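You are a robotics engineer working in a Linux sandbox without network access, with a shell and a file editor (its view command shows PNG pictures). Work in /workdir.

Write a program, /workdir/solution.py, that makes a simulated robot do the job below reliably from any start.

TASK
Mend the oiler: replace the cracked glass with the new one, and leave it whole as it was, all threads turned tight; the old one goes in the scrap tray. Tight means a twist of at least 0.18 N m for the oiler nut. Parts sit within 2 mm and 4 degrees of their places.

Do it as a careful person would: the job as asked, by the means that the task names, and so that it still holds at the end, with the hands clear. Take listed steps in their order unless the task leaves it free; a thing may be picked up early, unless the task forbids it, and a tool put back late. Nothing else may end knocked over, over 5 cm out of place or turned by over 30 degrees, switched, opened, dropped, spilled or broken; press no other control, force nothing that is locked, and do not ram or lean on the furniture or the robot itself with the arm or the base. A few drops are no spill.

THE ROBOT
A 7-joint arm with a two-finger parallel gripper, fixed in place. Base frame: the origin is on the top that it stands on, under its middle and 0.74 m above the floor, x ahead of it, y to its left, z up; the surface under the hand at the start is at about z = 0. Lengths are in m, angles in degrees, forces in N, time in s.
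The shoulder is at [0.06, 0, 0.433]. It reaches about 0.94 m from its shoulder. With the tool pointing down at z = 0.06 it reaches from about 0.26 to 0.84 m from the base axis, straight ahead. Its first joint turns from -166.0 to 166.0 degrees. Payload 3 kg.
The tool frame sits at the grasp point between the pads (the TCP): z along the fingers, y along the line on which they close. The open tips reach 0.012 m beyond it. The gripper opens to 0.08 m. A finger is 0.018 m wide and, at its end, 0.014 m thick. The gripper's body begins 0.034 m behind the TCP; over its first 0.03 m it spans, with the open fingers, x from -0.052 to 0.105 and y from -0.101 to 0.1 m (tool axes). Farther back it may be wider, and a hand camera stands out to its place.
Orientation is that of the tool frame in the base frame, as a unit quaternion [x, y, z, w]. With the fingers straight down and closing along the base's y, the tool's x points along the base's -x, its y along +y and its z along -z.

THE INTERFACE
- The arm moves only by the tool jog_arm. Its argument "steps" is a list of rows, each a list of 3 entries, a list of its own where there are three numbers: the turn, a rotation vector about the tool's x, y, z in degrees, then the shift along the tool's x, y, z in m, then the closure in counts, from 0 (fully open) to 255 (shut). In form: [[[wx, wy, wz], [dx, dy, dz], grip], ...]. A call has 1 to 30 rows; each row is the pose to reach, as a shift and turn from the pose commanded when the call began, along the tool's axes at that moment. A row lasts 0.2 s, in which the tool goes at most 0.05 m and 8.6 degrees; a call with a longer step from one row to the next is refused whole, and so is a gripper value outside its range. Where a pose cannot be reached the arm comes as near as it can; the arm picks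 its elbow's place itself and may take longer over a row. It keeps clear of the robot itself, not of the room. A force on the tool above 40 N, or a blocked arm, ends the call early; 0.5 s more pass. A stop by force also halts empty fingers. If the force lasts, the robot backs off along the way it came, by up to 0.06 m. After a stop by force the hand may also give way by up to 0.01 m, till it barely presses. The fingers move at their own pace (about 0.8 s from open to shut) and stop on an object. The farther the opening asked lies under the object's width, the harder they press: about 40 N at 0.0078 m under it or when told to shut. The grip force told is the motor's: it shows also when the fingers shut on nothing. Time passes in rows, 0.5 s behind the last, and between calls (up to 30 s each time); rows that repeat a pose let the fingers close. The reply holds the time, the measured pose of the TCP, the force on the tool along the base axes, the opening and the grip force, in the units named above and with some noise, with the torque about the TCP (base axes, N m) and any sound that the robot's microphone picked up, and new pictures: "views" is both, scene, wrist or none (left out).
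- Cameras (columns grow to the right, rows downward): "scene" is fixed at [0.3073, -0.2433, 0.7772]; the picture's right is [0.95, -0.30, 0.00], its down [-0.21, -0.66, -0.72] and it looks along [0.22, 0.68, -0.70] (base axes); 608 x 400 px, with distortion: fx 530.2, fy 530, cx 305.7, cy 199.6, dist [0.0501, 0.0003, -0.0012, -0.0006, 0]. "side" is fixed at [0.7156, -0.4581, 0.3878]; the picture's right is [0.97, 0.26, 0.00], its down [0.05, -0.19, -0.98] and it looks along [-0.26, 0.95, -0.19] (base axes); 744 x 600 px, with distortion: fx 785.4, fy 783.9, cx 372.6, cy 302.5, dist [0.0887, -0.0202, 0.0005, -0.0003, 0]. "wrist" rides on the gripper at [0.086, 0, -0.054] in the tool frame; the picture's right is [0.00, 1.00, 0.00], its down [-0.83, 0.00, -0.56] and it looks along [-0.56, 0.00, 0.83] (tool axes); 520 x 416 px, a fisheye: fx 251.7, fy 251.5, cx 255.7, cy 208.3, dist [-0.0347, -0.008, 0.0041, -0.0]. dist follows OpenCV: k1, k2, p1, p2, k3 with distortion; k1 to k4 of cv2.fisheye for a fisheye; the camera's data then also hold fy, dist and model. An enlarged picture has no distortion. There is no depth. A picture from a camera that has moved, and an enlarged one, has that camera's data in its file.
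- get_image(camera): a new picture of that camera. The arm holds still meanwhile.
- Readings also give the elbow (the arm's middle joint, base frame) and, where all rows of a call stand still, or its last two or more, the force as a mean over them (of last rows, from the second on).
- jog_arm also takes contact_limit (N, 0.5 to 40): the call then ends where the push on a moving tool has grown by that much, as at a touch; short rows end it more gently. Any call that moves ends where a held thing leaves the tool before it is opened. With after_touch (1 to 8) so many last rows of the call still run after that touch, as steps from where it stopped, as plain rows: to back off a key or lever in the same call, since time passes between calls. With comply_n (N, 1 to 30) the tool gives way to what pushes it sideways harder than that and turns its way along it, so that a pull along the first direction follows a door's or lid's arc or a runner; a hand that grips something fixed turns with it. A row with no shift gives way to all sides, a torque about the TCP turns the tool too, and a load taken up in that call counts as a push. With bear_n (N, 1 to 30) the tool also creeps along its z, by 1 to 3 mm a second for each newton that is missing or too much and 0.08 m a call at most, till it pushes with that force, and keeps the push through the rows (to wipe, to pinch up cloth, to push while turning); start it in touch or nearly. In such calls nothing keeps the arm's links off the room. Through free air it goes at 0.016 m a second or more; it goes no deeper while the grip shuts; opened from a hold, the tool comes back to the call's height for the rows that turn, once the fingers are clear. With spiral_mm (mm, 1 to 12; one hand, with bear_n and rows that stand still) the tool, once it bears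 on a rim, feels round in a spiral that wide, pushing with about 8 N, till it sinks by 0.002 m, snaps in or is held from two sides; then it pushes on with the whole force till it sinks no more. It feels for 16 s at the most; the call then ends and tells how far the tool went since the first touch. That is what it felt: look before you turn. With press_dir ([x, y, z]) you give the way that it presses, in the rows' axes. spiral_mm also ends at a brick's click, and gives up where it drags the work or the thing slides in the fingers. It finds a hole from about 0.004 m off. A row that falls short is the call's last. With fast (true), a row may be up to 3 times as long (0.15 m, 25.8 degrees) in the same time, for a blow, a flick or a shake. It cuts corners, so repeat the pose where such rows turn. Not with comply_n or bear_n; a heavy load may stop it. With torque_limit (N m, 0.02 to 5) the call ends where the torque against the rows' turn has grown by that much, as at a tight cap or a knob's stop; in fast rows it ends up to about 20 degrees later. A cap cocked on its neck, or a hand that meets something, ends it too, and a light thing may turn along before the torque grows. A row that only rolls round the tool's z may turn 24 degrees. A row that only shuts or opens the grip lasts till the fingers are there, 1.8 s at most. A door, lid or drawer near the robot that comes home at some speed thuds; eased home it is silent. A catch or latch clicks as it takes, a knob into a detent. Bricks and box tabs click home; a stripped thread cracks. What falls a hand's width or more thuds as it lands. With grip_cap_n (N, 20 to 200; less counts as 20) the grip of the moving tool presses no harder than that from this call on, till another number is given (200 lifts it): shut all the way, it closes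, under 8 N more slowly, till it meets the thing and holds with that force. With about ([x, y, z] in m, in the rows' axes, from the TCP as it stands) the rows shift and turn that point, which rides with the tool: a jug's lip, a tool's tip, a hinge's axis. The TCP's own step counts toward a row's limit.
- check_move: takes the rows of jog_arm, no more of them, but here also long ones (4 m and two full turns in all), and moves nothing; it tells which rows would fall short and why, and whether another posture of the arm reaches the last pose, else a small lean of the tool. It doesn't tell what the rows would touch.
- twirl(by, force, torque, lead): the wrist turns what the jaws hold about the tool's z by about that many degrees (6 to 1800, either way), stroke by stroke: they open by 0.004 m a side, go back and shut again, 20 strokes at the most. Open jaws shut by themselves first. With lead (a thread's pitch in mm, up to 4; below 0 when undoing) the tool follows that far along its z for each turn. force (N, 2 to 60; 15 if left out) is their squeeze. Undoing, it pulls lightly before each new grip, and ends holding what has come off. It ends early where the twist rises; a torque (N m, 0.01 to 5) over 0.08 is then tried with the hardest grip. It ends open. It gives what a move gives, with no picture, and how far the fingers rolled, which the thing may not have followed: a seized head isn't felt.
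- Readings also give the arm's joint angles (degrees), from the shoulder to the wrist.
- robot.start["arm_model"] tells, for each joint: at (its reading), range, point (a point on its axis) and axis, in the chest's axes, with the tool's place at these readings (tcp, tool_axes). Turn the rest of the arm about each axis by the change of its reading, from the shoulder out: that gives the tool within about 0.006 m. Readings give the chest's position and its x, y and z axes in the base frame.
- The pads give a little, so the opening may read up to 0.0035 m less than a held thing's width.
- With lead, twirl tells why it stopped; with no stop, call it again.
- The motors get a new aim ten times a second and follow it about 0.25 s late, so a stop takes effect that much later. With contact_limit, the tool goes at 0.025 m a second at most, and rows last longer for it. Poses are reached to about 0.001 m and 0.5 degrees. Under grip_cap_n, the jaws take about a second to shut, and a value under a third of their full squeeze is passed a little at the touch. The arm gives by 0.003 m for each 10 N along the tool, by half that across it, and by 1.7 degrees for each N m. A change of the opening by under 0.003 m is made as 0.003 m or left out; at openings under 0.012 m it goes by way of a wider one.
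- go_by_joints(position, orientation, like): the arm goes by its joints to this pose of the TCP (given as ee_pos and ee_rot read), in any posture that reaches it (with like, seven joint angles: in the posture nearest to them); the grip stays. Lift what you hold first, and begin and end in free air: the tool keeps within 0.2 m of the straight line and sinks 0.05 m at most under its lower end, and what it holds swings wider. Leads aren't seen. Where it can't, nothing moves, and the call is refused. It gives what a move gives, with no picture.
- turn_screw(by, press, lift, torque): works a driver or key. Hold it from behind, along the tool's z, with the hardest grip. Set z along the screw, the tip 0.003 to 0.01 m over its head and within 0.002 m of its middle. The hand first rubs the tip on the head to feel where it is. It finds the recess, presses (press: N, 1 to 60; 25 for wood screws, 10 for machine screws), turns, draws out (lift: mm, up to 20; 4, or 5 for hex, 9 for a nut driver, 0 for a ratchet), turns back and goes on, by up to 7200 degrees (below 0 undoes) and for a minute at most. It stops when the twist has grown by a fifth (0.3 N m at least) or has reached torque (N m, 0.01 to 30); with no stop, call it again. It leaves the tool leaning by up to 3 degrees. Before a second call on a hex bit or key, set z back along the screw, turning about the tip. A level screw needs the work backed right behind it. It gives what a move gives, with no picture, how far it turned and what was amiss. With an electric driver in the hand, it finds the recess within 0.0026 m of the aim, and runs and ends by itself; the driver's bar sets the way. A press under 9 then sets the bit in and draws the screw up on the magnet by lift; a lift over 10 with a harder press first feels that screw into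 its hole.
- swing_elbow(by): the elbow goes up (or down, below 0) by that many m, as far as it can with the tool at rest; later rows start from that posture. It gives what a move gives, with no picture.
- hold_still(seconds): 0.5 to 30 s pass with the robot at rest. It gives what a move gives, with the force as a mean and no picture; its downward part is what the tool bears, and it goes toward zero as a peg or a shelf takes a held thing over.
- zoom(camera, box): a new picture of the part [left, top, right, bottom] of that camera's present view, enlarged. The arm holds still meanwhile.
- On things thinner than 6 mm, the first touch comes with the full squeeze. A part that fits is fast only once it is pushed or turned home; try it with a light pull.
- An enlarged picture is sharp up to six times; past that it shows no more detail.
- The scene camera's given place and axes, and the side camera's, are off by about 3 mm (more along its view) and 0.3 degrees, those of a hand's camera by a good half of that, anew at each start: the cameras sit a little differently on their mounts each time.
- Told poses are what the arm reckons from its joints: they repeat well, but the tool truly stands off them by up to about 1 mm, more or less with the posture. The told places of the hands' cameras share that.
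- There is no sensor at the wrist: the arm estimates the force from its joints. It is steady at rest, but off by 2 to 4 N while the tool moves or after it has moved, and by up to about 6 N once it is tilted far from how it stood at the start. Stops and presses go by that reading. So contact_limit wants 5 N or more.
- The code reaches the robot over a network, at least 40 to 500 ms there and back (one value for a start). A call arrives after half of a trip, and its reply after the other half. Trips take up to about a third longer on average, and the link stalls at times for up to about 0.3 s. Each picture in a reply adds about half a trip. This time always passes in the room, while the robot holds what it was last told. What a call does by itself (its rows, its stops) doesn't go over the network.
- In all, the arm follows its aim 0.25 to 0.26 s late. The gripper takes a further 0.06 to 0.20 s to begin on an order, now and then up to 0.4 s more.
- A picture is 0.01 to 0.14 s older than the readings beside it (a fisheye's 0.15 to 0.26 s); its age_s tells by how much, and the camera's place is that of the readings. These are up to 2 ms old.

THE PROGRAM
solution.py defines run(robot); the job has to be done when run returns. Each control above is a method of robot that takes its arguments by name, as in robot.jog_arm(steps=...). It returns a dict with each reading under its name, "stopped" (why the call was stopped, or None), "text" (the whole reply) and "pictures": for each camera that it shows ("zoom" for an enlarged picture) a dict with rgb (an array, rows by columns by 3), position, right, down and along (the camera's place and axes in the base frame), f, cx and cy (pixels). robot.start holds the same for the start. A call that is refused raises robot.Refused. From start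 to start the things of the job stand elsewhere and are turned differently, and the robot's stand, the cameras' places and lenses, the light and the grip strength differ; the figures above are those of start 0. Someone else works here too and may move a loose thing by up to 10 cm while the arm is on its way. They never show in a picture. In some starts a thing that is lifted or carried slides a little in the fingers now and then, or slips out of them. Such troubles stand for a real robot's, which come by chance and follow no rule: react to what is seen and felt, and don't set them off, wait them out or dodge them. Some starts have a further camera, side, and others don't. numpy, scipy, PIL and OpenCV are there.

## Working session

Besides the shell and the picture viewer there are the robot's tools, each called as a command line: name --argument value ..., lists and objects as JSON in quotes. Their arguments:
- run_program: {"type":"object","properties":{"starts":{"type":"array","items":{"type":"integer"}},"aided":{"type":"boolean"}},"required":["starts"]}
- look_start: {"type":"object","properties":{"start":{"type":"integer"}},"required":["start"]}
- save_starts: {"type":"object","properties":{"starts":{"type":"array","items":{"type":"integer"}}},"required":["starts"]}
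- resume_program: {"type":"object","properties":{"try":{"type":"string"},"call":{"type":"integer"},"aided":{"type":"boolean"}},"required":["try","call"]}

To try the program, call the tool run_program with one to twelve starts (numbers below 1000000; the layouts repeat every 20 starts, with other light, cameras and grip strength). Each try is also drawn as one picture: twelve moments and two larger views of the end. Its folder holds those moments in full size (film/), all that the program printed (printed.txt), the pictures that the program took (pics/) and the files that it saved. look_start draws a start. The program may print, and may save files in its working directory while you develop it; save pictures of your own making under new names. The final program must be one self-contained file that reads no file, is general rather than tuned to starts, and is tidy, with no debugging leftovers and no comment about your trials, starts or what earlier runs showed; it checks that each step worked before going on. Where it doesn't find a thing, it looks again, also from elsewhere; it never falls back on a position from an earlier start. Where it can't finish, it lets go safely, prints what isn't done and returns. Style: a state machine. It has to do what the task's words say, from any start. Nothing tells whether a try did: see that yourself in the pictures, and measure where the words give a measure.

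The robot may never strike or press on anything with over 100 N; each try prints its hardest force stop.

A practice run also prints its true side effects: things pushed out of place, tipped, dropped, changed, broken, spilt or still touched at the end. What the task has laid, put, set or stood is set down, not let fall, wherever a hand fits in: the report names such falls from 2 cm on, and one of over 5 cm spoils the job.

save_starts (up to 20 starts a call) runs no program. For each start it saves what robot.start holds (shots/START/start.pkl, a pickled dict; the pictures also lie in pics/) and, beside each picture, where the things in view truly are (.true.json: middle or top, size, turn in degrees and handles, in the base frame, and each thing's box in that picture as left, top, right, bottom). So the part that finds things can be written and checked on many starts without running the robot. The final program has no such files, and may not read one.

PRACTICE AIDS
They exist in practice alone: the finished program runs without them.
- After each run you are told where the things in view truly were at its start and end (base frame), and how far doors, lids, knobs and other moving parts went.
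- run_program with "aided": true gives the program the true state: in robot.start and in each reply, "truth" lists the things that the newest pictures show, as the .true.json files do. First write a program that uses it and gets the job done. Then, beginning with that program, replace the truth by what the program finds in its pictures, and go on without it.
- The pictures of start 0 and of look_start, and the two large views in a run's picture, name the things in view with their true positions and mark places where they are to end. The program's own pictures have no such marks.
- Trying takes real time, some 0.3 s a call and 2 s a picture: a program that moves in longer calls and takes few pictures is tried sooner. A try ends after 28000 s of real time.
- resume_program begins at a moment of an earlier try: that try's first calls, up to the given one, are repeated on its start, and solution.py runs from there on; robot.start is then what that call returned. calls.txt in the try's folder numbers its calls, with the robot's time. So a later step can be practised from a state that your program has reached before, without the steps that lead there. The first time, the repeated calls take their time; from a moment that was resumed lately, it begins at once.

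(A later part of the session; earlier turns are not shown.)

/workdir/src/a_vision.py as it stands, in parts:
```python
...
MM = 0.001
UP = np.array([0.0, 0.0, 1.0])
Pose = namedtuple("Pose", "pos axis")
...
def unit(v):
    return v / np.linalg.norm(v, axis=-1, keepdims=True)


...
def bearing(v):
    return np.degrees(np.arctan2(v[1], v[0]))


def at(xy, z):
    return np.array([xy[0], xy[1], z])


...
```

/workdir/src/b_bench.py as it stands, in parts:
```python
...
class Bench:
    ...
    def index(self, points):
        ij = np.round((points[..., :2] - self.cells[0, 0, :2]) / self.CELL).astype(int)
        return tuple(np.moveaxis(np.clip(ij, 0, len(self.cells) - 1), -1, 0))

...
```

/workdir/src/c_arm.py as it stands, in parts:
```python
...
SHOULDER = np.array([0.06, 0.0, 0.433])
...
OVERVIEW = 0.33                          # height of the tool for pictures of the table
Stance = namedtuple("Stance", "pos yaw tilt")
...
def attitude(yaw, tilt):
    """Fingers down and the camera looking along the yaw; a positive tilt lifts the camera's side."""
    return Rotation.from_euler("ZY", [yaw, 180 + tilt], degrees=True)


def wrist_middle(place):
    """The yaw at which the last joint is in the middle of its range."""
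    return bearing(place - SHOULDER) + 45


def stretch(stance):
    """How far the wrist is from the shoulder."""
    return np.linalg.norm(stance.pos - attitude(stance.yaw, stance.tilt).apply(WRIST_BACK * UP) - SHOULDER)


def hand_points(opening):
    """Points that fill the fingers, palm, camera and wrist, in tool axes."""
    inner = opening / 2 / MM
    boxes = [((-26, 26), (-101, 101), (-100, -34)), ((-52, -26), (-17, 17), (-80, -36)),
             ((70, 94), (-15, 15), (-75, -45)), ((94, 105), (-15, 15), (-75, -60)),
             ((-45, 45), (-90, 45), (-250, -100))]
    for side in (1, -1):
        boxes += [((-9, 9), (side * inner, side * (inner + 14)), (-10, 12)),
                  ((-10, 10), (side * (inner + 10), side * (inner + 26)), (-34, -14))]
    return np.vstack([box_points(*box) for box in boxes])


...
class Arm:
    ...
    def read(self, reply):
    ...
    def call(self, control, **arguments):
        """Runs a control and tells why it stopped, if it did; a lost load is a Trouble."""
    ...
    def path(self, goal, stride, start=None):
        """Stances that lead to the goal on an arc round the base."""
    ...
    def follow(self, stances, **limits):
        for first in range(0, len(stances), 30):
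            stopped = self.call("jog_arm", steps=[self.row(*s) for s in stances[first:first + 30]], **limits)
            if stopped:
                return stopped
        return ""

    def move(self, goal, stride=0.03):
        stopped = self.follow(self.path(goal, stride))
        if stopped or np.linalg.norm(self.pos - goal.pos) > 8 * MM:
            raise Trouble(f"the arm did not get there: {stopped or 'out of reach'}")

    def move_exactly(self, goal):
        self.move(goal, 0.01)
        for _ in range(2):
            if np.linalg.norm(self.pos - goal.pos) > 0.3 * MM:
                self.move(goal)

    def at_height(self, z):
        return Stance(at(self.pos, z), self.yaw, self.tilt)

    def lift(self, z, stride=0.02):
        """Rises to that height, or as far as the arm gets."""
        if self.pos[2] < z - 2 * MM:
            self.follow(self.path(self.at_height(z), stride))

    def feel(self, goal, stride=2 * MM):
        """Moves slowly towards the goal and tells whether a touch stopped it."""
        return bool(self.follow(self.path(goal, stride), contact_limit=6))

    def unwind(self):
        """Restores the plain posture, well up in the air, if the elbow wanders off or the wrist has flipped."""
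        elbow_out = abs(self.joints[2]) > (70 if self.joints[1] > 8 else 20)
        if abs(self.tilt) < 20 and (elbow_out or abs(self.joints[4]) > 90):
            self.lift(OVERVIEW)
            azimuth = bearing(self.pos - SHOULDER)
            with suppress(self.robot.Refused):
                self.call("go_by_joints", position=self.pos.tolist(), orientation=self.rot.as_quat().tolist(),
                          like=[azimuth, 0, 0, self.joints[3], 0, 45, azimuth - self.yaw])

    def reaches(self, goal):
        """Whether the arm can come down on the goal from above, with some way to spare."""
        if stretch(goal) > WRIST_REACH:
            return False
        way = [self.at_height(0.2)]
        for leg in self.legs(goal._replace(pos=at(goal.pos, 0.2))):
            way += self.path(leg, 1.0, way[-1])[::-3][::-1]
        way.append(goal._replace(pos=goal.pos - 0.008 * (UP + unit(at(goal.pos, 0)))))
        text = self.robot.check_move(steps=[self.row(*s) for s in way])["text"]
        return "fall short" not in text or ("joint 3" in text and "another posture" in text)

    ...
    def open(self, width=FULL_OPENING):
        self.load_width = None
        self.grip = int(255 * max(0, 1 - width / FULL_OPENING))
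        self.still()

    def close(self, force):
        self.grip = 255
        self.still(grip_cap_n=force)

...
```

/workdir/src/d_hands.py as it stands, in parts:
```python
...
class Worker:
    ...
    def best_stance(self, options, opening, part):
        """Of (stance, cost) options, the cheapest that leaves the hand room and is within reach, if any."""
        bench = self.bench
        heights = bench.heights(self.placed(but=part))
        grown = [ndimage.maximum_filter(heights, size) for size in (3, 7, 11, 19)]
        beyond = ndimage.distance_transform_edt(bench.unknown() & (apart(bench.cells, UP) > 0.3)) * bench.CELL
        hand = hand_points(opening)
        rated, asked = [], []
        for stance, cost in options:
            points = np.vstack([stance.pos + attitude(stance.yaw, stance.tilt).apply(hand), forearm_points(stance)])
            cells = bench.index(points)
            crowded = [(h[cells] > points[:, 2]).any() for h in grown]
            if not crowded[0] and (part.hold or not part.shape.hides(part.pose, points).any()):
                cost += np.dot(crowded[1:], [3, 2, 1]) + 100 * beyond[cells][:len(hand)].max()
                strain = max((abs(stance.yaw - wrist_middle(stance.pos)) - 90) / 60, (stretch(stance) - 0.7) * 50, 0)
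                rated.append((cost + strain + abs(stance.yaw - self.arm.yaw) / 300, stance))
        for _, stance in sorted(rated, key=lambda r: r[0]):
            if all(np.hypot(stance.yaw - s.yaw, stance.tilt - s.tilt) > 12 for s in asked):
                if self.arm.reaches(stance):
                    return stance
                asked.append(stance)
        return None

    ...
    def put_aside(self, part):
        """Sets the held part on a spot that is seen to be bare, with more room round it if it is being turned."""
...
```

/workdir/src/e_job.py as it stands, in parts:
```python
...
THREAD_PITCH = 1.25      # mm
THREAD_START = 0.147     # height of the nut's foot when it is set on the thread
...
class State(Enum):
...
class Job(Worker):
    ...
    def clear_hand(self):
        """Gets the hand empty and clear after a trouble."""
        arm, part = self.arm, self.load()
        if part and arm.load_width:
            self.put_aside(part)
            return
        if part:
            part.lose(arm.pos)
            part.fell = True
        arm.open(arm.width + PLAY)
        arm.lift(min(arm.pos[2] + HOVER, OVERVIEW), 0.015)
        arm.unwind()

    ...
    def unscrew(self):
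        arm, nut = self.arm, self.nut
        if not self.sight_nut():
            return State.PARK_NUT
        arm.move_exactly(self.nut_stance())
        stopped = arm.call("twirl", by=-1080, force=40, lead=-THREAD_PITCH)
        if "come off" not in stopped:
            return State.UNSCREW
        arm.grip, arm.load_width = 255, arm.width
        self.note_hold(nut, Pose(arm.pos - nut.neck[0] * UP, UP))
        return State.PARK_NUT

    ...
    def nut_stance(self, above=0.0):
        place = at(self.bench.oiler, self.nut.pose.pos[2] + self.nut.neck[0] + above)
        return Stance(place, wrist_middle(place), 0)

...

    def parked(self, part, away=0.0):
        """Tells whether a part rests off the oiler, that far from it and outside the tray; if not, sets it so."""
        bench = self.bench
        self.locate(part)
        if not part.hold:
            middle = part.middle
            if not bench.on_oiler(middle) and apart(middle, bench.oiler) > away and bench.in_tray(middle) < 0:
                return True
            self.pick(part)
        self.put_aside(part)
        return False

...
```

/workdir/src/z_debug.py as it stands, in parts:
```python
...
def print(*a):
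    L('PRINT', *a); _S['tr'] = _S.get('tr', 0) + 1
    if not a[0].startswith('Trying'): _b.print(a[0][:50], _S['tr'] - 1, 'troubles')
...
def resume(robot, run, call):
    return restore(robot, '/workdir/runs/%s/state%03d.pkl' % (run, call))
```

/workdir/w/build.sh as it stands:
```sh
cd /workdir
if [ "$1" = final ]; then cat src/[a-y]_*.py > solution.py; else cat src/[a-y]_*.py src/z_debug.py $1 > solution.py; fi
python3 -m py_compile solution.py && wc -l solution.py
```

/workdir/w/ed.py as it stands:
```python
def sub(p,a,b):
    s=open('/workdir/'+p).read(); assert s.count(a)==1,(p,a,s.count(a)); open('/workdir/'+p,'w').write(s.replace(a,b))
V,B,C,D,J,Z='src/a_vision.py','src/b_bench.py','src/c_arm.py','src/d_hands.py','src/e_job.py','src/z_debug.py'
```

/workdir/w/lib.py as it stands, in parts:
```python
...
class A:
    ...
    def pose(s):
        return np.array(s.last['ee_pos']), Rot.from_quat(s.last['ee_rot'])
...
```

```bash
cd /workdir && grep -v "check would" runs/050_start75/log.txt | cut -c1-170 | head -60; grep "check would" runs/050_start75/log.txt | cut -c1-140 | head -12; cut -c1-100 runs/050_start75/joints.txt | head -40
```

```text
   0.0 STATE FIT_COVER #0 cpu 1
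   0.0   stance [549.6 178.0 127.0] yaw 45 (-20) tilt -90 open 78
   0.0   stance [549.6 178.0 127.0] yaw 45 (-20) tilt -90 open 78
 500.0   v001 settle cover score 0.77 ev 142 [549.1 177.9 132.1] lean 180.0 y 0.32/0.00 
 506.7    #22 jog_arm {'contact_limit': 6} [548.9 177.5 128.3] w 77.2 F [-4.1, 0.7, -3.1] g 0.0 tz -0.6  
 508.6    #23 jog_arm {'grip_cap_n': 30} [548.9 177.4 128.3] w 57.4 F [-3.9, 0.8, -3.0] g 32.3 tz -0.6  
 508.6  picked cover [-3.8 0.0 0.4]
 508.6   stance [550.0 178.5 167.8] yaw 87 (22) tilt 90 open 57
 521.2   v002 hold cover [-4.9 0.0 -0.0] pitch 90.6 at [550.1 178.0 162.2] score 0.66 ERR [0.1 -0.1 0.2] true tilt 1
 529.6    #35 jog_arm {'contact_limit': 6} [550.3 177.8 121.8] w 57.2 F [-0.5, 4.1, 0.8] g 31.0 tz -0.13  stopped in row 22: the force on the tool changed by as much as w
 530.8   v003 hold cover [-4.8 0.0 0.3] pitch 90.4 at [550.0 177.3 117.0] score 0.41 ERR [-0.0 0.4 -0.0] true tilt 0
 535.4   v004 settle cover score 0.79 ev 118 [549.8 177.6 116.7] lean 0.0 y 0.93/0.34 ERR [-0.2 0.6 -0.3] true tilt 0
 535.4 STATE FIT_COVER #41 cpu 6
 535.4 STATE FIT_NUT #41 cpu 6
 535.4   stance [526.1 39.9 14.7] yaw 87 (37) tilt -0 open 48
 548.2   v005 settle nut score 0.79 ev 91 [526.1 40.1 0.1] lean 0.0 y 1.00/0.00 ERR [0.1 0.1 0.1] true tilt 0
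 554.7    #53 jog_arm {'contact_limit': 6} [526.1 41.0 14.5] w 48.2 F [-0.7, -0.2, 1.6] g 0.1 tz 0.07  
 556.2    #54 jog_arm {'grip_cap_n': 30} [526.2 40.9 14.7] w 26.8 F [-0.9, -0.2, 1.8] g 32.3 tz 0.1  
 556.2  picked nut [0.9 0.0 14.6]
 556.2   stance [550.0 178.8 178.6] yaw 87 (22) tilt -0 open 27
 557.9    #56 jog_arm {} [526.5 40.3 70.4] w 0.0 F [-1.0, -0.1, 0.8] g 16.4 tz -0.17  stopped in row 5: the held thing left the tool; the commanded pose is now the measur
 557.9 PRINT Trying to set the nut on its thread: the part has slipped out of the fingers.
 560.8 STATE FIT_NUT #58 cpu 7
 560.8  find nut [526.5 40.3 70.4]
 568.2   v006 tray True [311.0 223.0 4.0]
 569.8   v007 settle nut score 0.60 ev 58 [485.6 26.4 16.0] lean 180.0 y 0.96/0.00 
 569.8   stance [485.6 26.4 16.6] yaw 170 (121) tilt 45 open 48
 584.8   v008 settle nut score 0.77 ev 118 [484.6 25.6 16.1] lean 180.0 y 0.83/0.00 
 591.1    #76 jog_arm {'contact_limit': 6} [484.3 25.1 15.9] w 48.0 F [-0.8, 0.3, 0.3] g 0.1 tz -0.32  
 592.5    #77 jog_arm {'grip_cap_n': 30} [484.5 25.1 16.4] w 27.3 F [-0.6, 0.8, 0.5] g 31.6 tz -0.33  
 592.5  picked nut [-0.2 0.0 0.2]
 592.5   stance [644.8 -5.5 17.6] yaw 26 (-19) tilt -30 open 47
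 600.8 PRINT Trying to set the nut on its thread: the arm did not get there: out of reach.
 600.8   stance None
 600.8 PRINT Trying to set the nut on its thread: there is no room to set the nut down.
 600.8   stance None
 600.8 PRINT Trying to set the nut on its thread: there is no room to set the nut down.
 600.8   stance None
 600.8 PRINT Trying to set the nut on its thread: there is no room to set the nut down.
 600.8   stance None
 600.8 PRINT Trying to set the nut on its thread: there is no room to set the nut down.
 600.8   stance None
 600.8 PRINT Trying to set the nut on its thread: there is no room to set the nut down.
 600.8   stance None
 600.8 PRINT Trying to set the nut on its thread: there is no room to set the nut down.
 600.8   stance None
 600.8 PRINT Trying to set the nut on its thread: there is no room to set the nut down.
 600.8   stance None
 600.8 PRINT Trying to set the nut on its thread: there is no room to set the nut down.
 600.8   stance None
 600.8 PRINT Trying to set the nut on its thread: there is no room to set the nut down.
 600.8   stance None
 600.8 PRINT Trying to set the nut on its thread: there is no room to set the nut down.
 600.8   stance None
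 600.8 PRINT Trying to set the nut on its thread: there is no room to set the nut down.
 600.8   stance None
 600.8 PRINT Trying to set the nut on its thread: there is no room to set the nut down.
 600.8   stance None
 600.8 PRINT Trying to set the nut on its thread: there is no room to set the nut down.
 702.1    #707 jog_arm {'contact_limit': 6} [493.9 24.0 110.8] w 27.3 F [-1.1, 0.1, 0.2] g 32.3 tz 0.01  
   0.0    check would fall short: row 6, 7, 8 (row 6: joint 2, 5 at its end (1 is at the shoulder); short by 0.001 m and 7.0 d
   0.0    check would fall short: row 7, 8, 9 (row 7: joint 5 at its end (1 is at the shoulder); short by 0.001 m and 12.0 deg
   0.0    check would fall short: row 8, 9 (row 8: joint 2, 5 at its end (1 is at the shoulder); short by 0.001 m and 21.0 deg
   0.0    check would fall short: row 11 (row 11: joint 2, 6 at its end (1 is at the shoulder); short by 0.053 m and 1.0 degre
   0.0    check would fall short: row 6, 7, 8 (row 6: joint 2, 5 at its end (1 is at the shoulder); short by 0.001 m and 7.0 d
   0.0    check would fall short: row 7, 8, 9 (row 7: joint 5 at its end (1 is at the shoulder); short by 0.001 m and 12.0 deg
   0.0    check would fall short: row 8, 9 (row 8: joint 2, 5 at its end (1 is at the shoulder); short by 0.001 m and 21.0 deg
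   0.0    check would fall short: row 11 (row 11: joint 2, 6 at its end (1 is at the shoulder); short by 0.053 m and 1.0 degre
 600.8    check would fall short: row 1, 2, 3, 4, 5, 6, 7, 8, 9, 10 (row 1: joint 5, 6 at its end (1 is at the shoulder); shor
 600.8    check would fall short: row 1, 2, 3, 4, 5, 6, 7, 8, 9, 10, 11 (row 1: joint 5, 6 at its end (1 is at the shoulder); 
 600.8    check would fall short: row 1, 2, 3, 4, 5, 6, 7, 8, 9 (row 1: joint 5, 6 at its end (1 is at the shoulder); short by
 600.8    check would fall short: row 1, 2, 3, 4, 5, 6, 7, 8, 9, 10, 11, 12 (row 1: joint 5, 6 at its end (1 is at the shoulde
#11 jog_arm [550.0 178.6 173.3] [31.1, 45.1, -16.1, 92.6, 15.5, 89.2, -0.6]
#12 jog_arm [549.4 178.3 196.2] [31.3, 42.4, -16.3, 93.3, 14.9, 90.9, -0.2]
#13 jog_arm [550.2 177.8 197.9] [40.1, 20.1, -18.9, 132.8, 13.6, 28.8, 1.8]
#14 jog_arm [549.4 178.5 196.6] [34.8, 19.6, -13.8, 133.2, 9.4, 27.8, -31.5]
#15 jog_arm [549.3 177.4 196.5] [11.5, 30.9, -4.8, 145.6, 143.0, 88.7, -175.7]
#16 jog_arm [549.2 179.0 171.7] [11.3, 35.8, -4.6, 143.3, 143.2, 90.9, -177.1]
#19 jog_arm [549.5 177.8 153.7] [11.2, 39.1, -4.8, 141.5, 142.7, 92.1, -178.2]
#20 jog_arm [549.1 177.7 152.3] [11.2, 39.3, -4.8, 141.4, 142.7, 92.2, -178.2]
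#21 jog_arm [549.2 177.8 153.5] [11.0, 39.3, -4.7, 141.5, 142.6, 92.5, -177.7]
#22 jog_arm [548.9 177.5 128.3] [12.1, 44.0, -5.6, 139.0, 143.2, 94.4, -178.8]
#23 jog_arm [548.9 177.4 128.3] [12.1, 44.0, -5.6, 139.0, 143.2, 94.4, -178.9]
#25 jog_arm [548.7 176.9 198.0] [12.5, 30.5, -5.9, 145.8, 142.6, 88.4, -175.1]
#26 jog_arm [549.2 177.5 198.8] [50.4, 21.4, -28.5, 132.8, 20.6, 29.6, -39.4]
#27 jog_arm [550.0 177.7 198.5] [41.0, 20.1, -19.8, 132.7, 14.3, 29.1, -76.4]
#28 jog_arm [549.5 179.7 198.8] [71.5, 66.1, -38.9, 90.3, -27.3, 97.8, -43.4]
#29 jog_arm [550.2 178.2 167.4] [69.5, 69.5, -37.0, 87.5, -26.2, 97.2, -42.9]
#32 jog_arm [549.9 177.8 161.4] [69.2, 70.8, -36.9, 86.3, -25.9, 98.0, -42.2]
#33 jog_arm [550.1 178.8 160.5] [69.1, 71.0, -36.8, 85.9, -25.9, 98.1, -42.2]
#34 jog_arm [550.2 178.0 161.0] [69.0, 70.7, -36.7, 86.3, -26.0, 97.8, -42.6]
#35 jog_arm [550.3 177.8 121.8] [67.1, 75.8, -34.8, 81.6, -24.9, 97.8, -40.7]
#38 jog_arm [549.9 177.7 121.7] [67.0, 76.0, -34.8, 81.4, -25.0, 98.1, -40.8]
#39 jog_arm [549.8 177.0 166.6] [68.9, 69.6, -36.2, 87.2, -27.3, 98.0, -42.0]
#43 jog_arm [549.8 177.0 166.4] [68.9, 69.7, -36.2, 87.1, -27.3, 98.1, -42.0]
#44 jog_arm [550.6 177.2 197.4] [70.0, 65.6, -37.3, 90.1, -29.0, 98.4, -43.0]
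#45 jog_arm [550.2 177.6 196.9] [39.6, 20.2, -18.5, 132.8, 13.5, 28.7, -76.4]
#46 jog_arm [526.2 39.1 197.2] [30.4, 14.1, -23.6, 143.2, 14.2, 24.5, -92.8]
#47 jog_arm [526.4 39.6 60.3] [16.5, 37.0, -6.6, 135.8, 27.5, 8.4, -102.8]
#50 jog_arm [526.5 40.0 39.1] [15.8, 40.7, -5.3, 133.7, 30.5, 6.7, -105.4]
#51 jog_arm [526.6 40.2 40.3] [15.9, 40.5, -5.4, 133.8, 30.4, 6.7, -105.4]
#52 jog_arm [524.9 39.7 39.0] [15.7, 40.6, -5.2, 134.0, 30.5, 6.5, -105.5]
#53 jog_arm [526.1 41.0 14.5] [13.0, 44.8, -2.5, 131.4, 30.6, 4.1, -106.3]
#54 jog_arm [526.2 40.9 14.7] [13.0, 44.8, -2.5, 131.5, 30.6, 4.0, -106.3]
#56 jog_arm [526.5 40.3 70.4] [16.7, 35.1, -6.9, 136.5, 28.1, 9.8, -103.6]
#57 jog_arm [526.3 40.3 70.6] [16.8, 35.1, -7.0, 136.5, 28.0, 9.9, -103.5]
#58 jog_arm [526.1 40.0 115.6] [20.6, 27.4, -11.7, 139.8, 24.4, 14.5, -100.3]
#59 jog_arm [525.5 39.7 330.1] [28.1, -5.9, -23.4, 141.3, -2.5, 44.0, -80.2]
#60 jog_arm [526.4 40.8 330.1] [30.3, -5.8, -25.3, 141.1, -3.8, 44.0, -132.4]
#61 go_by_joints [526.3 40.5 330.4] [9.6, -5.3, -4.6, 141.2, -0.8, 44.0, -134.4]
#67 jog_arm [526.4 40.5 330.5] [9.6, -5.3, -4.6, 141.1, -0.8, 44.0, -134.4]
#68 jog_arm [485.5 26.5 183.2] [3.7, 10.5, -0.1, 151.0, 0.3, 18.6, -166.9]
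```

```bash
cd /workdir && cut -c1-100 runs/050_start75/joints.txt | tail -n +40; for r in runs/04[0134]_* runs/03[5-9]_*; do python3 - $r <<'E'
import sys,re
try: L=[l for l in open(sys.argv[1]+'/joints.txt')]
except: sys.exit()
m=[eval(l[l.rindex('['):]) for l in L]
a=max(abs(x[4]) for x in m)
if a>80: print(sys.argv[1][5:],round(a),'end',m[-1][4],end='; ')
E
done
```

```text
#68 jog_arm [485.5 26.5 183.2] [3.7, 10.5, -0.1, 151.0, 0.3, 18.6, -166.9]
#69 jog_arm [486.4 26.3 183.6] [-72.6, 30.0, 67.2, 154.8, -148.7, 40.9, -43.9]
#70 jog_arm [484.4 26.6 61.2] [-57.0, 52.9, 44.7, 147.1, -163.6, 55.5, -44.5]
#73 jog_arm [484.7 24.8 42.1] [-41.8, 47.7, 34.7, 144.3, -164.0, 53.5, -32.4]
#74 jog_arm [484.2 26.7 42.0] [-41.6, 47.7, 34.8, 144.3, -163.5, 53.5, -32.6]
#75 jog_arm [485.1 25.6 42.0] [-38.2, 46.1, 32.5, 144.1, -163.7, 52.8, -29.0]
#76 jog_arm [484.3 25.1 15.9] [-8.7, 43.3, 11.3, 140.2, -163.7, 49.8, -9.5]
#77 jog_arm [484.5 25.1 16.4] [-8.7, 43.2, 11.4, 140.2, -163.5, 49.7, -9.6]
#79 jog_arm [484.7 24.9 137.5] [-9.6, 19.5, 13.0, 149.6, -158.5, 35.5, -11.8]
#80 jog_arm [484.6 25.3 137.8] [25.9, 39.4, -31.1, 117.8, -142.1, -32.8, -22.5]
#81 jog_arm [483.2 24.8 175.4] [16.7, 31.8, -17.6, 117.1, -163.3, -32.7, -2.4]
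#82 jog_arm [494.3 22.9 170.7] [15.0, 33.2, -15.7, 114.8, -164.8, -32.7, 9.8]
#707 jog_arm [493.9 24.0 110.8] [19.9, 42.0, -23.7, 114.6, -147.0, -28.8, -6.8]
#708 jog_arm [494.2 22.4 51.5] [15.4, 49.5, -19.3, 111.2, -143.3, -24.1, -10.7]
#709 jog_arm [494.9 23.0 21.2] [13.7, 53.7, -17.5, 108.8, -141.4, -22.2, -11.9]
#710 jog_arm [494.9 23.0 21.2] [13.7, 53.7, -17.5, 108.8, -141.5, -22.2, -11.9]
#711 jog_arm [493.5 22.7 174.9] [16.4, 32.9, -17.6, 115.1, -163.3, -33.2, 8.8]
040_start47 150 end 3.7; 041_start67 146 end -0.2; 043_start67 110 end 3.7; 044_start61 156 end -3.0; 044_start75 165 end -164.8; 037_start36 93 end 75.2; 038_start36 130 end 2.6; 
```

```bash
cd /workdir && python3 - <<'E'
exec(open('w/ed.py').read())
s=open(C).read()
a=s.index('    def unwind(self):'); b=s.index('    def reaches(self')
s=s[:a]+'''    def unwind(self):
        """Restores the plain posture, well up in the air, if the wrist has flipped or the elbow wanders off."""
        azimuth, side, goal = bearing(self.pos - SHOULDER), np.sign(self.joints[4]), self.at_height(OVERVIEW)
        if abs(self.tilt) < 20 and abs(self.joints[4]) > 100:
            self.lift(OVERVIEW)
            for yaw in (90 - 70 * side, 90 + 10 * side):
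                self.follow(self.path(Stance(goal.pos, azimuth + yaw, -70 * side), 0.02))
            self.move(goal)
        if abs(self.tilt) < 20 and abs(self.joints[2]) > (70 if self.joints[1] > 8 else 20):
            self.lift(OVERVIEW)
            with suppress(self.robot.Refused):
                self.call("go_by_joints", position=self.pos.tolist(), orientation=self.rot.as_quat().tolist(),
                          like=[azimuth, 0, 0, self.joints[3], 0, 45, azimuth - self.yaw])

'''+s[b:]
open(C,'w').write(s)
sub(C,'''def hand_points(opening):''','''def strain(stance):
    """A cost for a last joint near its end, a stretched arm, and fingers that point away, which flips the wrist."""
    outward = attitude(stance.yaw, stance.tilt).apply(UP) @ unit(at(stance.pos - SHOULDER, 0))
    twist = abs(stance.yaw - wrist_middle(stance.pos))
    return np.maximum([(twist - 90) / 60, (stretch(stance) - 0.7) * 50, (outward - 0.3) * 40], 0).sum()


def hand_points(opening):''')
sub(D,'''                strain = max((abs(stance.yaw - wrist_middle(stance.pos)) - 90) / 60, (stretch(stance) - 0.7) * 50, 0)
                rated.append((cost + strain + abs''','''                rated.append((cost + strain(stance) + abs''')
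sub(J,'''        if part and arm.load_width:
            self.put_aside(part)''','''        if part and arm.load_width:
            arm.unwind()
            self.put_aside(part)''')
E
cat > w/x2.py <<'E'

def run(robot):
    j = resume(robot, '050_start75', 58)
    j.arm.grip = 255; j.arm.load_width = j.arm.width
    j.nut.pose = Pose(j.arm.pos, UP)
    j.nut.hold = Pose(np.array([-0.0002, 0, 0.0002]), attitude(0, 45).inv().apply(-UP) * [1, 0, 1])
    j.clear_hand()
    j.run(State.FIT_NUT)
E
sh w/build.sh w/x2.py; sed -n '298,304p' runs/050_start75/calls.txt; wc -l runs/050_start75/calls.txt
```

```text
1560 solution.py
298 592.5 s jog_arm
299 593.0 s check_move
300 596.0 s jog_arm
301 598.4 s jog_arm
302 599.6 s jog_arm
303 600.8 s jog_arm
304 601.2 s check_move
932 runs/050_start75/calls.txt
```

resume_program --try "050_start75" --call 303 --aided true

```text
start 75: the program ran to its end; ended at 889 s after 114 calls; force stops 0; side effects: none; picture: runs/051_start75/film.png
truly, at the start (base frame, m): glass middle [0.522, 0.289, 0.028], turned -117.0 degrees; oiler cover middle [0.55, 0.178, 0.128], turned 0.0 degrees; oiler nut middle [0.55, 0.178, 0.147], turned 0.0 degrees; cracked glass middle [0.55, 0.178, 0.096], turned 0.0 degrees; scrap tray top [0.303, 0.225, 0.004], turned -21.0 degrees
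truly, at the end (base frame, m): glass middle [0.55, 0.178, 0.096], turned -102.0 degrees; oiler cover middle [0.55, 0.177, 0.128], turned -139.0 degrees; oiler nut middle [0.55, 0.178, 0.147], turned -178.0 degrees; cracked glass middle [0.316, 0.222, 0.032], turned 36.0 degrees; scrap tray top [0.303, 0.225, 0.004], turned -21.0 degrees; scrap tray middle [0.303, 0.225, 0.011], turned -21.0 degrees
The oiler is mended, its nut took 0.33 N m, and th 0 troubles
```

```bash
cd /workdir && grep -E "stance|PRINT|picked" runs/051_start75/log.txt | cut -c1-130 | head -30; cut -c1-100 runs/051_start75/joints.txt | head -12
```

```text
 626.6   stance [524.8 38.7 14.5] yaw 114 (64) tilt 0 open 48
 644.5  picked nut [0.2 -0.0 14.3]
 644.5   stance [549.9 178.3 178.3] yaw 114 (49) tilt 0 open 27
 889.0 PRINT The oiler is mended, its nut took 0.33 N m, and the old glass is in the tray.
#1 jog_arm [494.1 23.3 170.6] [15.3, 33.2, -16.4, 115.1, -163.4, -32.6, 8.2]
#2 jog_arm [493.1 23.0 175.0] [15.5, 32.5, -16.7, 115.4, -163.6, -32.9, 8.2]
#3 jog_arm [491.6 22.6 183.0] [16.7, 30.9, -17.6, 116.6, -164.2, -32.5, 9.0]
#4 jog_arm [493.3 23.2 330.7] [125.9, 34.4, -109.9, 158.4, -151.5, 25.0, 14.6]
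#5 jog_arm [492.6 23.7 329.4] [96.4, 40.4, -74.2, 132.3, -24.9, 71.5, -53.0]
#6 jog_arm [493.6 22.4 330.3] [148.9, 13.7, -145.3, 148.0, 11.4, 42.5, -164.8]
#7 go_by_joints [493.8 22.6 330.3] [4.0, -11.2, -1.1, 148.0, -0.4, 42.0, -156.0]
#8 jog_arm [493.1 21.9 329.8] [2.1, -10.8, 0.9, 147.3, 0.1, 43.6, -135.0]
#14 jog_arm [493.3 21.9 330.0] [2.1, -10.8, 0.9, 147.3, 0.1, 43.5, -135.2]
#15 jog_arm [524.8 38.6 183.5] [3.1, 14.8, 1.4, 143.9, -0.4, 20.9, -109.1]
#16 jog_arm [524.4 38.4 59.6] [3.9, 36.2, 0.3, 137.4, -3.4, 6.4, -106.5]
#19 jog_arm [523.8 38.4 39.9] [4.0, 39.7, 0.1, 135.8, -3.7, 4.5, -106.2]
```

```bash
cd /workdir && sh w/build.sh w/stress.py
```

```text
1577 solution.py
```

run_program --starts '[75,80,81,82,83,84,85,86,87,88]' --aided true

```text
start 75: the program ran to its end; ended at 1299 s after 167 calls; force stops 0; side effects: none; picture: runs/052_start75/film.png
truly, at the start (base frame, m): glass middle [0.522, 0.289, 0.028], turned -117.0 degrees; oiler cover middle [0.55, 0.178, 0.128], turned 0.0 degrees; oiler nut middle [0.55, 0.178, 0.147], turned 0.0 degrees; cracked glass middle [0.55, 0.178, 0.096], turned 0.0 degrees; scrap tray top [0.303, 0.225, 0.004], turned -21.0 degrees
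truly, at the end (base frame, m): glass middle [0.522, 0.289, 0.028], turned -117.0 degrees; oiler cover middle [0.55, 0.178, 0.128], turned 0.0 degrees; oiler nut middle [0.55, 0.178, 0.155], turned -159.0 degrees; cracked glass middle [0.55, 0.178, 0.096], turned 0.0 degrees; scrap tray top [0.303, 0.225, 0.004], turned -21.0 degrees; scrap tray middle [0.303, 0.225, 0.011], turned -21.0 degrees
Not done: unscrew the nut; lay the nut aside; lay  0 troubles

start 80: the program ran to its end; ended at 862 s after 403 calls; force stops 0; side effects: none; picture: runs/052_start80/film.png
truly, at the start (base frame, m): glass middle [0.751, 0.271, 0.028], turned -65.0 degrees; oiler cover middle [0.55, 0.228, 0.128], turned 0.0 degrees; oiler nut middle [0.55, 0.228, 0.147], turned 0.0 degrees; cracked glass middle [0.55, 0.228, 0.096], turned 0.0 degrees; scrap tray top [0.45, 0.384, 0.004], turned 0.0 degrees
truly, at the end (base frame, m): glass middle [0.55, 0.228, 0.096], turned 176.0 degrees; oiler cover middle [0.55, 0.228, 0.128], turned -31.0 degrees; oiler nut middle [0.55, 0.228, 0.147], turned 5.0 degrees; cracked glass middle [0.455, 0.383, 0.032], turned 109.0 degrees; scrap tray top [0.45, 0.384, 0.004], turned 0.0 degrees; scrap tray middle [0.45, 0.384, 0.011], turned 0.0 degrees
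The oiler is mended, its nut took 0.31 N m, and th 4 troubles

start 81: the program ran to its end; ended at 731 s after 324 calls; force stops 0; side effects: none; picture: runs/052_start81/film.png
truly, at the start (base frame, m): glass middle [0.5, 0.297, 0.028], turned 47.0 degrees; oiler cover middle [0.409, 0.369, 0.128], turned -135.0 degrees; oiler nut middle [0.409, 0.369, 0.147], turned -135.0 degrees; cracked glass middle [0.409, 0.369, 0.096], turned -135.0 degrees; scrap tray top [0.436, 0.519, 0.004], turned -172.0 degrees; scrap tray middle [0.436, 0.519, 0.011], turned -172.0 degrees
truly, at the end (base frame, m): glass middle [0.409, 0.369, 0.096], turned 52.0 degrees; oiler cover middle [0.409, 0.369, 0.128], turned -141.0 degrees; oiler nut middle [0.409, 0.369, 0.147], turned 122.0 degrees; cracked glass middle [0.443, 0.534, 0.029], turned 66.0 degrees; scrap tray top [0.437, 0.522, 0.004], turned -173.0 degrees; scrap tray middle [0.437, 0.522, 0.011], turned -173.0 degrees
The oiler is mended, its nut took 0.30 N m, and th 3 troubles

start 82: the program ran to its end; ended at 719 s after 311 calls; force stops 0; side effects: none; picture: runs/052_start82/film.png
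truly, at the start (base frame, m): glass middle [0.727, 0.184, 0.028], turned 72.0 degrees; oiler cover middle [0.55, 0.178, 0.128], turned 0.0 degrees; oiler nut middle [0.55, 0.178, 0.147], turned 0.0 degrees; cracked glass middle [0.55, 0.178, 0.096], turned 0.0 degrees; scrap tray top [0.302, 0.209, 0.004], turned 28.0 degrees; scrap tray middle [0.302, 0.209, 0.011], turned 28.0 degrees
truly, at the end (base frame, m): glass middle [0.55, 0.178, 0.096], turned 73.0 degrees; oiler cover middle [0.55, 0.178, 0.128], turned 0.0 degrees; oiler nut middle [0.55, 0.178, 0.147], turned 44.0 degrees; cracked glass middle [0.304, 0.21, 0.029], turned -6.0 degrees; scrap tray top [0.302, 0.209, 0.004], turned 28.0 degrees; scrap tray middle [0.302, 0.209, 0.011], turned 28.0 degrees
The oiler is mended, its nut took 0.29 N m, and th 2 troubles

start 83: the program ran to its end; ended at 693 s after 299 calls; force stops 0; side effects: none; picture: runs/052_start83/film.png
truly, at the start (base frame, m): glass middle [0.42, 0.271, 0.028], turned 115.0 degrees; oiler cover middle [0.5, 0.178, 0.128], turned 0.0 degrees; oiler nut middle [0.5, 0.178, 0.147], turned 0.0 degrees; cracked glass middle [0.5, 0.178, 0.096], turned 0.0 degrees; scrap tray top [0.345, 0.088, 0.004], turned -15.0 degrees; scrap tray middle [0.345, 0.088, 0.011], turned -15.0 degrees
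truly, at the end (base frame, m): glass middle [0.5, 0.178, 0.096], turned 115.0 degrees; oiler cover middle [0.5, 0.178, 0.128], turned -1.0 degrees; oiler nut middle [0.5, 0.178, 0.147], turned -137.0 degrees; cracked glass middle [0.347, 0.089, 0.032], turned -2.0 degrees; scrap tray top [0.345, 0.088, 0.004], turned -15.0 degrees; scrap tray middle [0.345, 0.088, 0.011], turned -15.0 degrees
The oiler is mended, its nut took 0.27 N m, and th 1 troubles

start 84: the program ran to its end; ended at 803 s after 317 calls; force stops 0; side effects: none; picture: runs/052_start84/film.png
truly, at the start (base frame, m): glass middle [0.551, -0.015, 0.028], turned 128.0 degrees; oiler cover middle [0.55, 0.178, 0.128], turned 0.0 degrees; oiler nut middle [0.55, 0.178, 0.147], turned 0.0 degrees; cracked glass middle [0.55, 0.178, 0.096], turned 0.0 degrees; scrap tray top [0.473, 0.316, 0.004], turned -2.0 degrees
truly, at the end (base frame, m): glass middle [0.55, 0.178, 0.096], turned 128.0 degrees; oiler cover middle [0.55, 0.178, 0.128], turned 0.0 degrees; oiler nut middle [0.55, 0.178, 0.147], turned 172.0 degrees; cracked glass middle [0.476, 0.327, 0.029], turned 119.0 degrees; scrap tray top [0.471, 0.333, 0.004], turned 5.0 degrees; scrap tray middle [0.471, 0.333, 0.011], turned 5.0 degrees
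The oiler is mended, its nut took 0.31 N m, and th 3 troubles

start 85: the program ran to its end; ended at 1206 s after 652 calls; force stops 0; side effects: none; picture: runs/052_start85/film.png
truly, at the start (base frame, m): glass middle [0.329, 0.236, 0.028], turned 49.0 degrees; oiler cover middle [0.409, 0.369, 0.128], turned -135.0 degrees; oiler nut middle [0.409, 0.369, 0.147], turned -135.0 degrees; cracked glass middle [0.409, 0.369, 0.096], turned -135.0 degrees; scrap tray top [0.548, 0.542, 0.004], turned -100.0 degrees
truly, at the end (base frame, m): glass middle [0.409, 0.37, 0.096], turned 49.0 degrees; oiler cover middle [0.409, 0.369, 0.128], turned -149.0 degrees; oiler nut middle [0.409, 0.369, 0.147], turned 153.0 degrees; cracked glass middle [0.549, 0.542, 0.032], turned -141.0 degrees; scrap tray top [0.548, 0.542, 0.004], turned -100.0 degrees; scrap tray middle [0.548, 0.542, 0.011], turned -100.0 degrees
The oiler is mended, its nut took 0.29 N m, and th 13 troubles

start 86: the program ran to its end; ended at 739 s after 300 calls; force stops 0; side effects: none; picture: runs/052_start86/film.png
truly, at the start (base frame, m): glass middle [0.302, 0.504, 0.028], turned 34.0 degrees; oiler cover middle [0.157, 0.479, 0.128], turned 45.0 degrees; oiler nut middle [0.157, 0.479, 0.147], turned 45.0 degrees; cracked glass middle [0.157, 0.479, 0.096], turned 45.0 degrees; scrap tray top [0.104, 0.305, 0.004], turned 40.0 degrees
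truly, at the end (base frame, m): glass middle [0.157, 0.48, 0.096], turned 34.0 degrees; oiler cover middle [0.157, 0.479, 0.128], turned 46.0 degrees; oiler nut middle [0.157, 0.479, 0.147], turned -78.0 degrees; cracked glass middle [0.104, 0.308, 0.032], turned 80.0 degrees; scrap tray top [0.104, 0.305, 0.004], turned 40.0 degrees; scrap tray middle [0.104, 0.305, 0.011], turned 40.0 degrees
The oiler is mended, its nut took 0.34 N m, and th 1 troubles

start 87: the program ran to its end; ended at 670 s after 270 calls; force stops 0; side effects: none; picture: runs/052_start87/film.png
truly, at the start (base frame, m): glass middle [0.538, 0.36, 0.028], turned -76.0 degrees; oiler cover middle [0.479, 0.228, 0.128], turned -135.0 degrees; oiler nut middle [0.479, 0.228, 0.147], turned -135.0 degrees; cracked glass middle [0.479, 0.228, 0.096], turned -135.0 degrees; scrap tray top [0.671, 0.305, 0.004], turned -162.0 degrees
truly, at the end (base frame, m): glass middle [0.48, 0.228, 0.096], turned -76.0 degrees; oiler cover middle [0.479, 0.228, 0.128], turned -166.0 degrees; oiler nut middle [0.479, 0.228, 0.147], turned -38.0 degrees; cracked glass middle [0.673, 0.302, 0.032], turned -141.0 degrees; scrap tray top [0.671, 0.305, 0.004], turned -162.0 degrees; scrap tray middle [0.671, 0.305, 0.011], turned -162.0 degrees
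The oiler is mended, its nut took 0.28 N m, and th 1 troubles

start 88: the program ran to its end; ended at 1010 s after 407 calls; force stops 0; side effects: none; picture: runs/052_start88/film.png
truly, at the start (base frame, m): glass middle [0.264, 0.389, 0.028], turned -93.0 degrees; oiler cover middle [0.409, 0.369, 0.128], turned -135.0 degrees; oiler nut middle [0.409, 0.369, 0.147], turned -135.0 degrees; cracked glass middle [0.409, 0.369, 0.096], turned -135.0 degrees; scrap tray top [0.51, 0.533, 0.004], turned -137.0 degrees
truly, at the end (base frame, m): glass middle [0.409, 0.369, 0.096], turned 113.0 degrees; oiler cover middle [0.409, 0.369, 0.128], turned -147.0 degrees; oiler nut middle [0.409, 0.369, 0.147], turned -49.0 degrees; cracked glass middle [0.51, 0.533, 0.032], turned -135.0 degrees; scrap tray top [0.51, 0.533, 0.004], turned -137.0 degrees; scrap tray middle [0.51, 0.533, 0.011], turned -137.0 degrees
The oiler is mended, its nut took 0.28 N m, and th 5 troubles
```

```bash
cd /workdir && sed -n 1,40p runs/052_start75/log.txt | cut -c1-260; grep twirl runs/044_start75/log.txt | cut -c1-260 | head -5
```

```text
   0.0 STATE FIND_OILER #0 cpu 0
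   3.9 STATE SURVEY #7 cpu 1
  27.5   v010 tray False None
  27.5  find new glass [550.0 178.0 0.0]
  34.7   v011 tray True [310.7 223.9 4.0]
  36.3   v012 settle new glass score 0.69 ev 253 [522.5 289.4 -0.1] lean 0.1 y 0.00/0.00 ERR [0.4 0.4 -0.6] true tilt 0
  36.3  oiler [550.0 178.0 0.0] base 1 mount [1.8 -2.3 -2.5] [-0.0 -0.1 -0.1] ERR [0.0 0.0 0.0] true tilt 0
  36.3 STATE UNSCREW #32 cpu 9
  49.9   v013 settle nut score 0.82 ev 100 [549.8 177.9 139.4] lean 0.0 y 0.93/0.43 ERR [-0.2 -0.1 0.4] true tilt 0
  49.9   nut yaw 0.0
 127.3    #41 twirl {'by': -1080, 'force': 40, 'lead': -1.25} [550.0 177.9 157.4] w 42.9 F [-0.6, -0.3, 0.8] g 0.1 tz -0.36  
 127.3 STATE UNSCREW #41 cpu 10
 136.4   v014 settle nut score 0.83 ev 102 [549.7 177.7 142.3] lean 0.0 y 0.95/0.40 ERR [-0.3 -0.3 0.3] true tilt 0
 136.4   nut yaw -179.0
 205.9    #50 twirl {'by': -1080, 'force': 40, 'lead': -1.25} [549.9 177.4 161.3] w 42.2 F [-0.2, 2.0, -0.2] g 0.0 tz -0.17  
 205.9 STATE UNSCREW #50 cpu 11
 215.0   v015 settle nut score 0.81 ev 95 [549.9 177.4 145.8] lean 0.0 y 0.94/0.38 ERR [-0.1 -0.6 0.8] true tilt 0
 215.0   nut yaw 9.0
 281.6    #59 twirl {'by': -1080, 'force': 40, 'lead': -1.25} [549.9 178.0 162.6] w 42.2 F [-1.2, -0.2, -0.7] g 0.1 tz -0.08  
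 281.6 STATE UNSCREW #59 cpu 12
 286.9   v016 settle nut score 0.82 ev 98 [549.9 177.7 147.1] lean 0.0 y 0.91/0.37 ERR [-0.1 -0.3 0.1] true tilt 0
 286.9   nut yaw -159.0
 360.9    #66 twirl {'by': -1080, 'force': 40, 'lead': -1.25} [549.5 176.4 167.0] w 41.8 F [-1.1, 0.2, 0.1] g 0.1 tz -0.01  
 360.9 STATE UNSCREW #66 cpu 12
 369.7   v017 settle nut score 0.82 ev 98 [549.8 177.6 147.3] lean 0.0 y 0.93/0.37 ERR [-0.2 -0.4 0.3] true tilt 0
 369.7   nut yaw -159.0
 445.2    #75 twirl {'by': -1080, 'force': 40, 'lead': -1.25} [549.6 176.6 166.8] w 42.0 F [-0.3, 0.3, 1.6] g 0.0 tz -0.23  
 445.2 STATE UNSCREW #75 cpu 13
 454.2   v018 settle nut score 0.80 ev 94 [549.9 177.5 147.3] lean 0.0 y 0.94/0.37 ERR [-0.1 -0.5 0.3] true tilt 0
 454.2   nut yaw -159.0
 530.8    #84 twirl {'by': -1080, 'force': 40, 'lead': -1.25} [549.6 177.2 166.2] w 42.0 F [-1.6, -0.5, 1.8] g 0.1 tz -0.16  
 530.8 STATE UNSCREW #84 cpu 14
 539.8   v019 settle nut score 0.81 ev 96 [549.8 177.6 147.1] lean 0.0 y 0.92/0.37 ERR [-0.2 -0.4 0.1] true tilt 0
 539.8   nut yaw -159.0
 616.0    #93 twirl {'by': -1080, 'force': 40, 'lead': -1.25} [550.0 178.4 167.6] w 42.0 F [0.2, 0.3, 0.8] g 0.0 tz -0.23  
 616.0 STATE UNSCREW #93 cpu 15
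 625.1   v020 settle nut score 0.81 ev 97 [549.9 177.6 147.1] lean 0.0 y 0.93/0.37 ERR [-0.1 -0.4 0.1] true tilt 0
 625.1   nut yaw -159.0
 701.0    #102 twirl {'by': -1080, 'force': 40, 'lead': -1.25} [549.5 176.7 166.2] w 42.0 F [-0.2, 1.9, 0.7] g 0.1 tz -0.06  
 701.0 STATE UNSCREW #102 cpu 16
 119.0    #41 twirl {'by': -1080, 'force': 40, 'lead': -1.25} [549.8 177.9 156.1] w 42.9 F [-1.3, 0.9, 0.4] g 0.1 tz -0.07  
 197.7    #50 twirl {'by': -1080, 'force': 40, 'lead': -1.25} [549.6 177.7 161.1] w 42.2 F [-0.7, -0.5, -1.6] g 0.1 tz -0.15  
 232.7    #59 twirl {'by': -1080, 'force': 40, 'lead': -1.25} [549.4 177.7 166.0] w 27.3 F [-0.2, 0.5, -0.1] g 32.1 tz -0.29  it has come off its thread and is still held
```

```bash
cd /workdir && python3 - <<'E'
exec(open('w/ed.py').read())
sub(J,'''        stopped = arm.call("twirl", by=-1080, force=40, lead=-THREAD_PITCH)
        if "come off" not in stopped:
            return State.UNSCREW
''','''        if not self.lifts_off() and "come off" not in arm.call("twirl", by=-1080, force=40, lead=-THREAD_PITCH):
            return State.UNSCREW
''')
sub(J,'''    def parked(self, part, away=0.0):''','''    def lifts_off(self):
        """Pulls lightly on a nut that stands at the end of its thread; if it comes, it stays in the fingers."""
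        arm, nut = self.arm, self.nut
        if nut.pose.pos[2] > THREAD_START - 1.5 * MM:
            arm.close(nut.force)
            if not arm.feel(self.nut_stance(0.008), MM):
                return True
            arm.open(nut.neck[1] + 0.016)
            arm.move_exactly(self.nut_stance())
        return False

    def parked(self, part, away=0.0):''')
E
cat > w/x2.py <<'E'

def run(robot):
    j = resume(robot, '052_start75', 50)
    j.scrap = lambda: State.DONE
    j.run(State.UNSCREW)
E
sh w/build.sh w/x2.py
```

```text
1567 solution.py
```

resume_program --try "052_start75" --call 50 --aided true

```text
start 75: the program ran to its end; ended at 304 s after 52 calls; force stops 0; side effects: none; picture: runs/053_start75/film.png
truly, at the start (base frame, m): glass middle [0.522, 0.289, 0.028], turned -117.0 degrees; oiler cover middle [0.55, 0.178, 0.128], turned 0.0 degrees; oiler nut middle [0.55, 0.178, 0.147], turned 0.0 degrees; cracked glass middle [0.55, 0.178, 0.096], turned 0.0 degrees; scrap tray top [0.303, 0.225, 0.004], turned -21.0 degrees
truly, at the end (base frame, m): glass middle [0.522, 0.289, 0.028], turned -117.0 degrees; oiler cover middle [0.625, 0.055, 0.011], turned -1.0 degrees; oiler nut middle [0.527, 0.04, 0.008], turned -124.0 degrees; cracked glass middle [0.55, 0.178, 0.096], turned 0.0 degrees; scrap tray top [0.303, 0.225, 0.004], turned -21.0 degrees
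The oiler is mended, its nut took 0.00 N m, and th 0 troubles
```

resume_program --try "052_start75" --call 59 --aided true

```text
start 75: the program ran to its end; ended at 576 s after 84 calls; force stops 0; side effects: none; picture: runs/054_start75/film.png
truly, at the start (base frame, m): glass middle [0.522, 0.289, 0.028], turned -117.0 degrees; oiler cover middle [0.55, 0.178, 0.128], turned 0.0 degrees; oiler nut middle [0.55, 0.178, 0.147], turned 0.0 degrees; cracked glass middle [0.55, 0.178, 0.096], turned 0.0 degrees; scrap tray top [0.303, 0.225, 0.004], turned -21.0 degrees
truly, at the end (base frame, m): glass middle [0.522, 0.289, 0.028], turned -117.0 degrees; oiler cover middle [0.628, 0.058, 0.011], turned 0.0 degrees; oiler nut middle [0.521, 0.038, 0.008], turned 58.0 degrees; cracked glass middle [0.55, 0.178, 0.096], turned 0.0 degrees; scrap tray top [0.303, 0.225, 0.004], turned -21.0 degrees
The oiler is mended, its nut took 0.00 N m, and th 1 troubles
```

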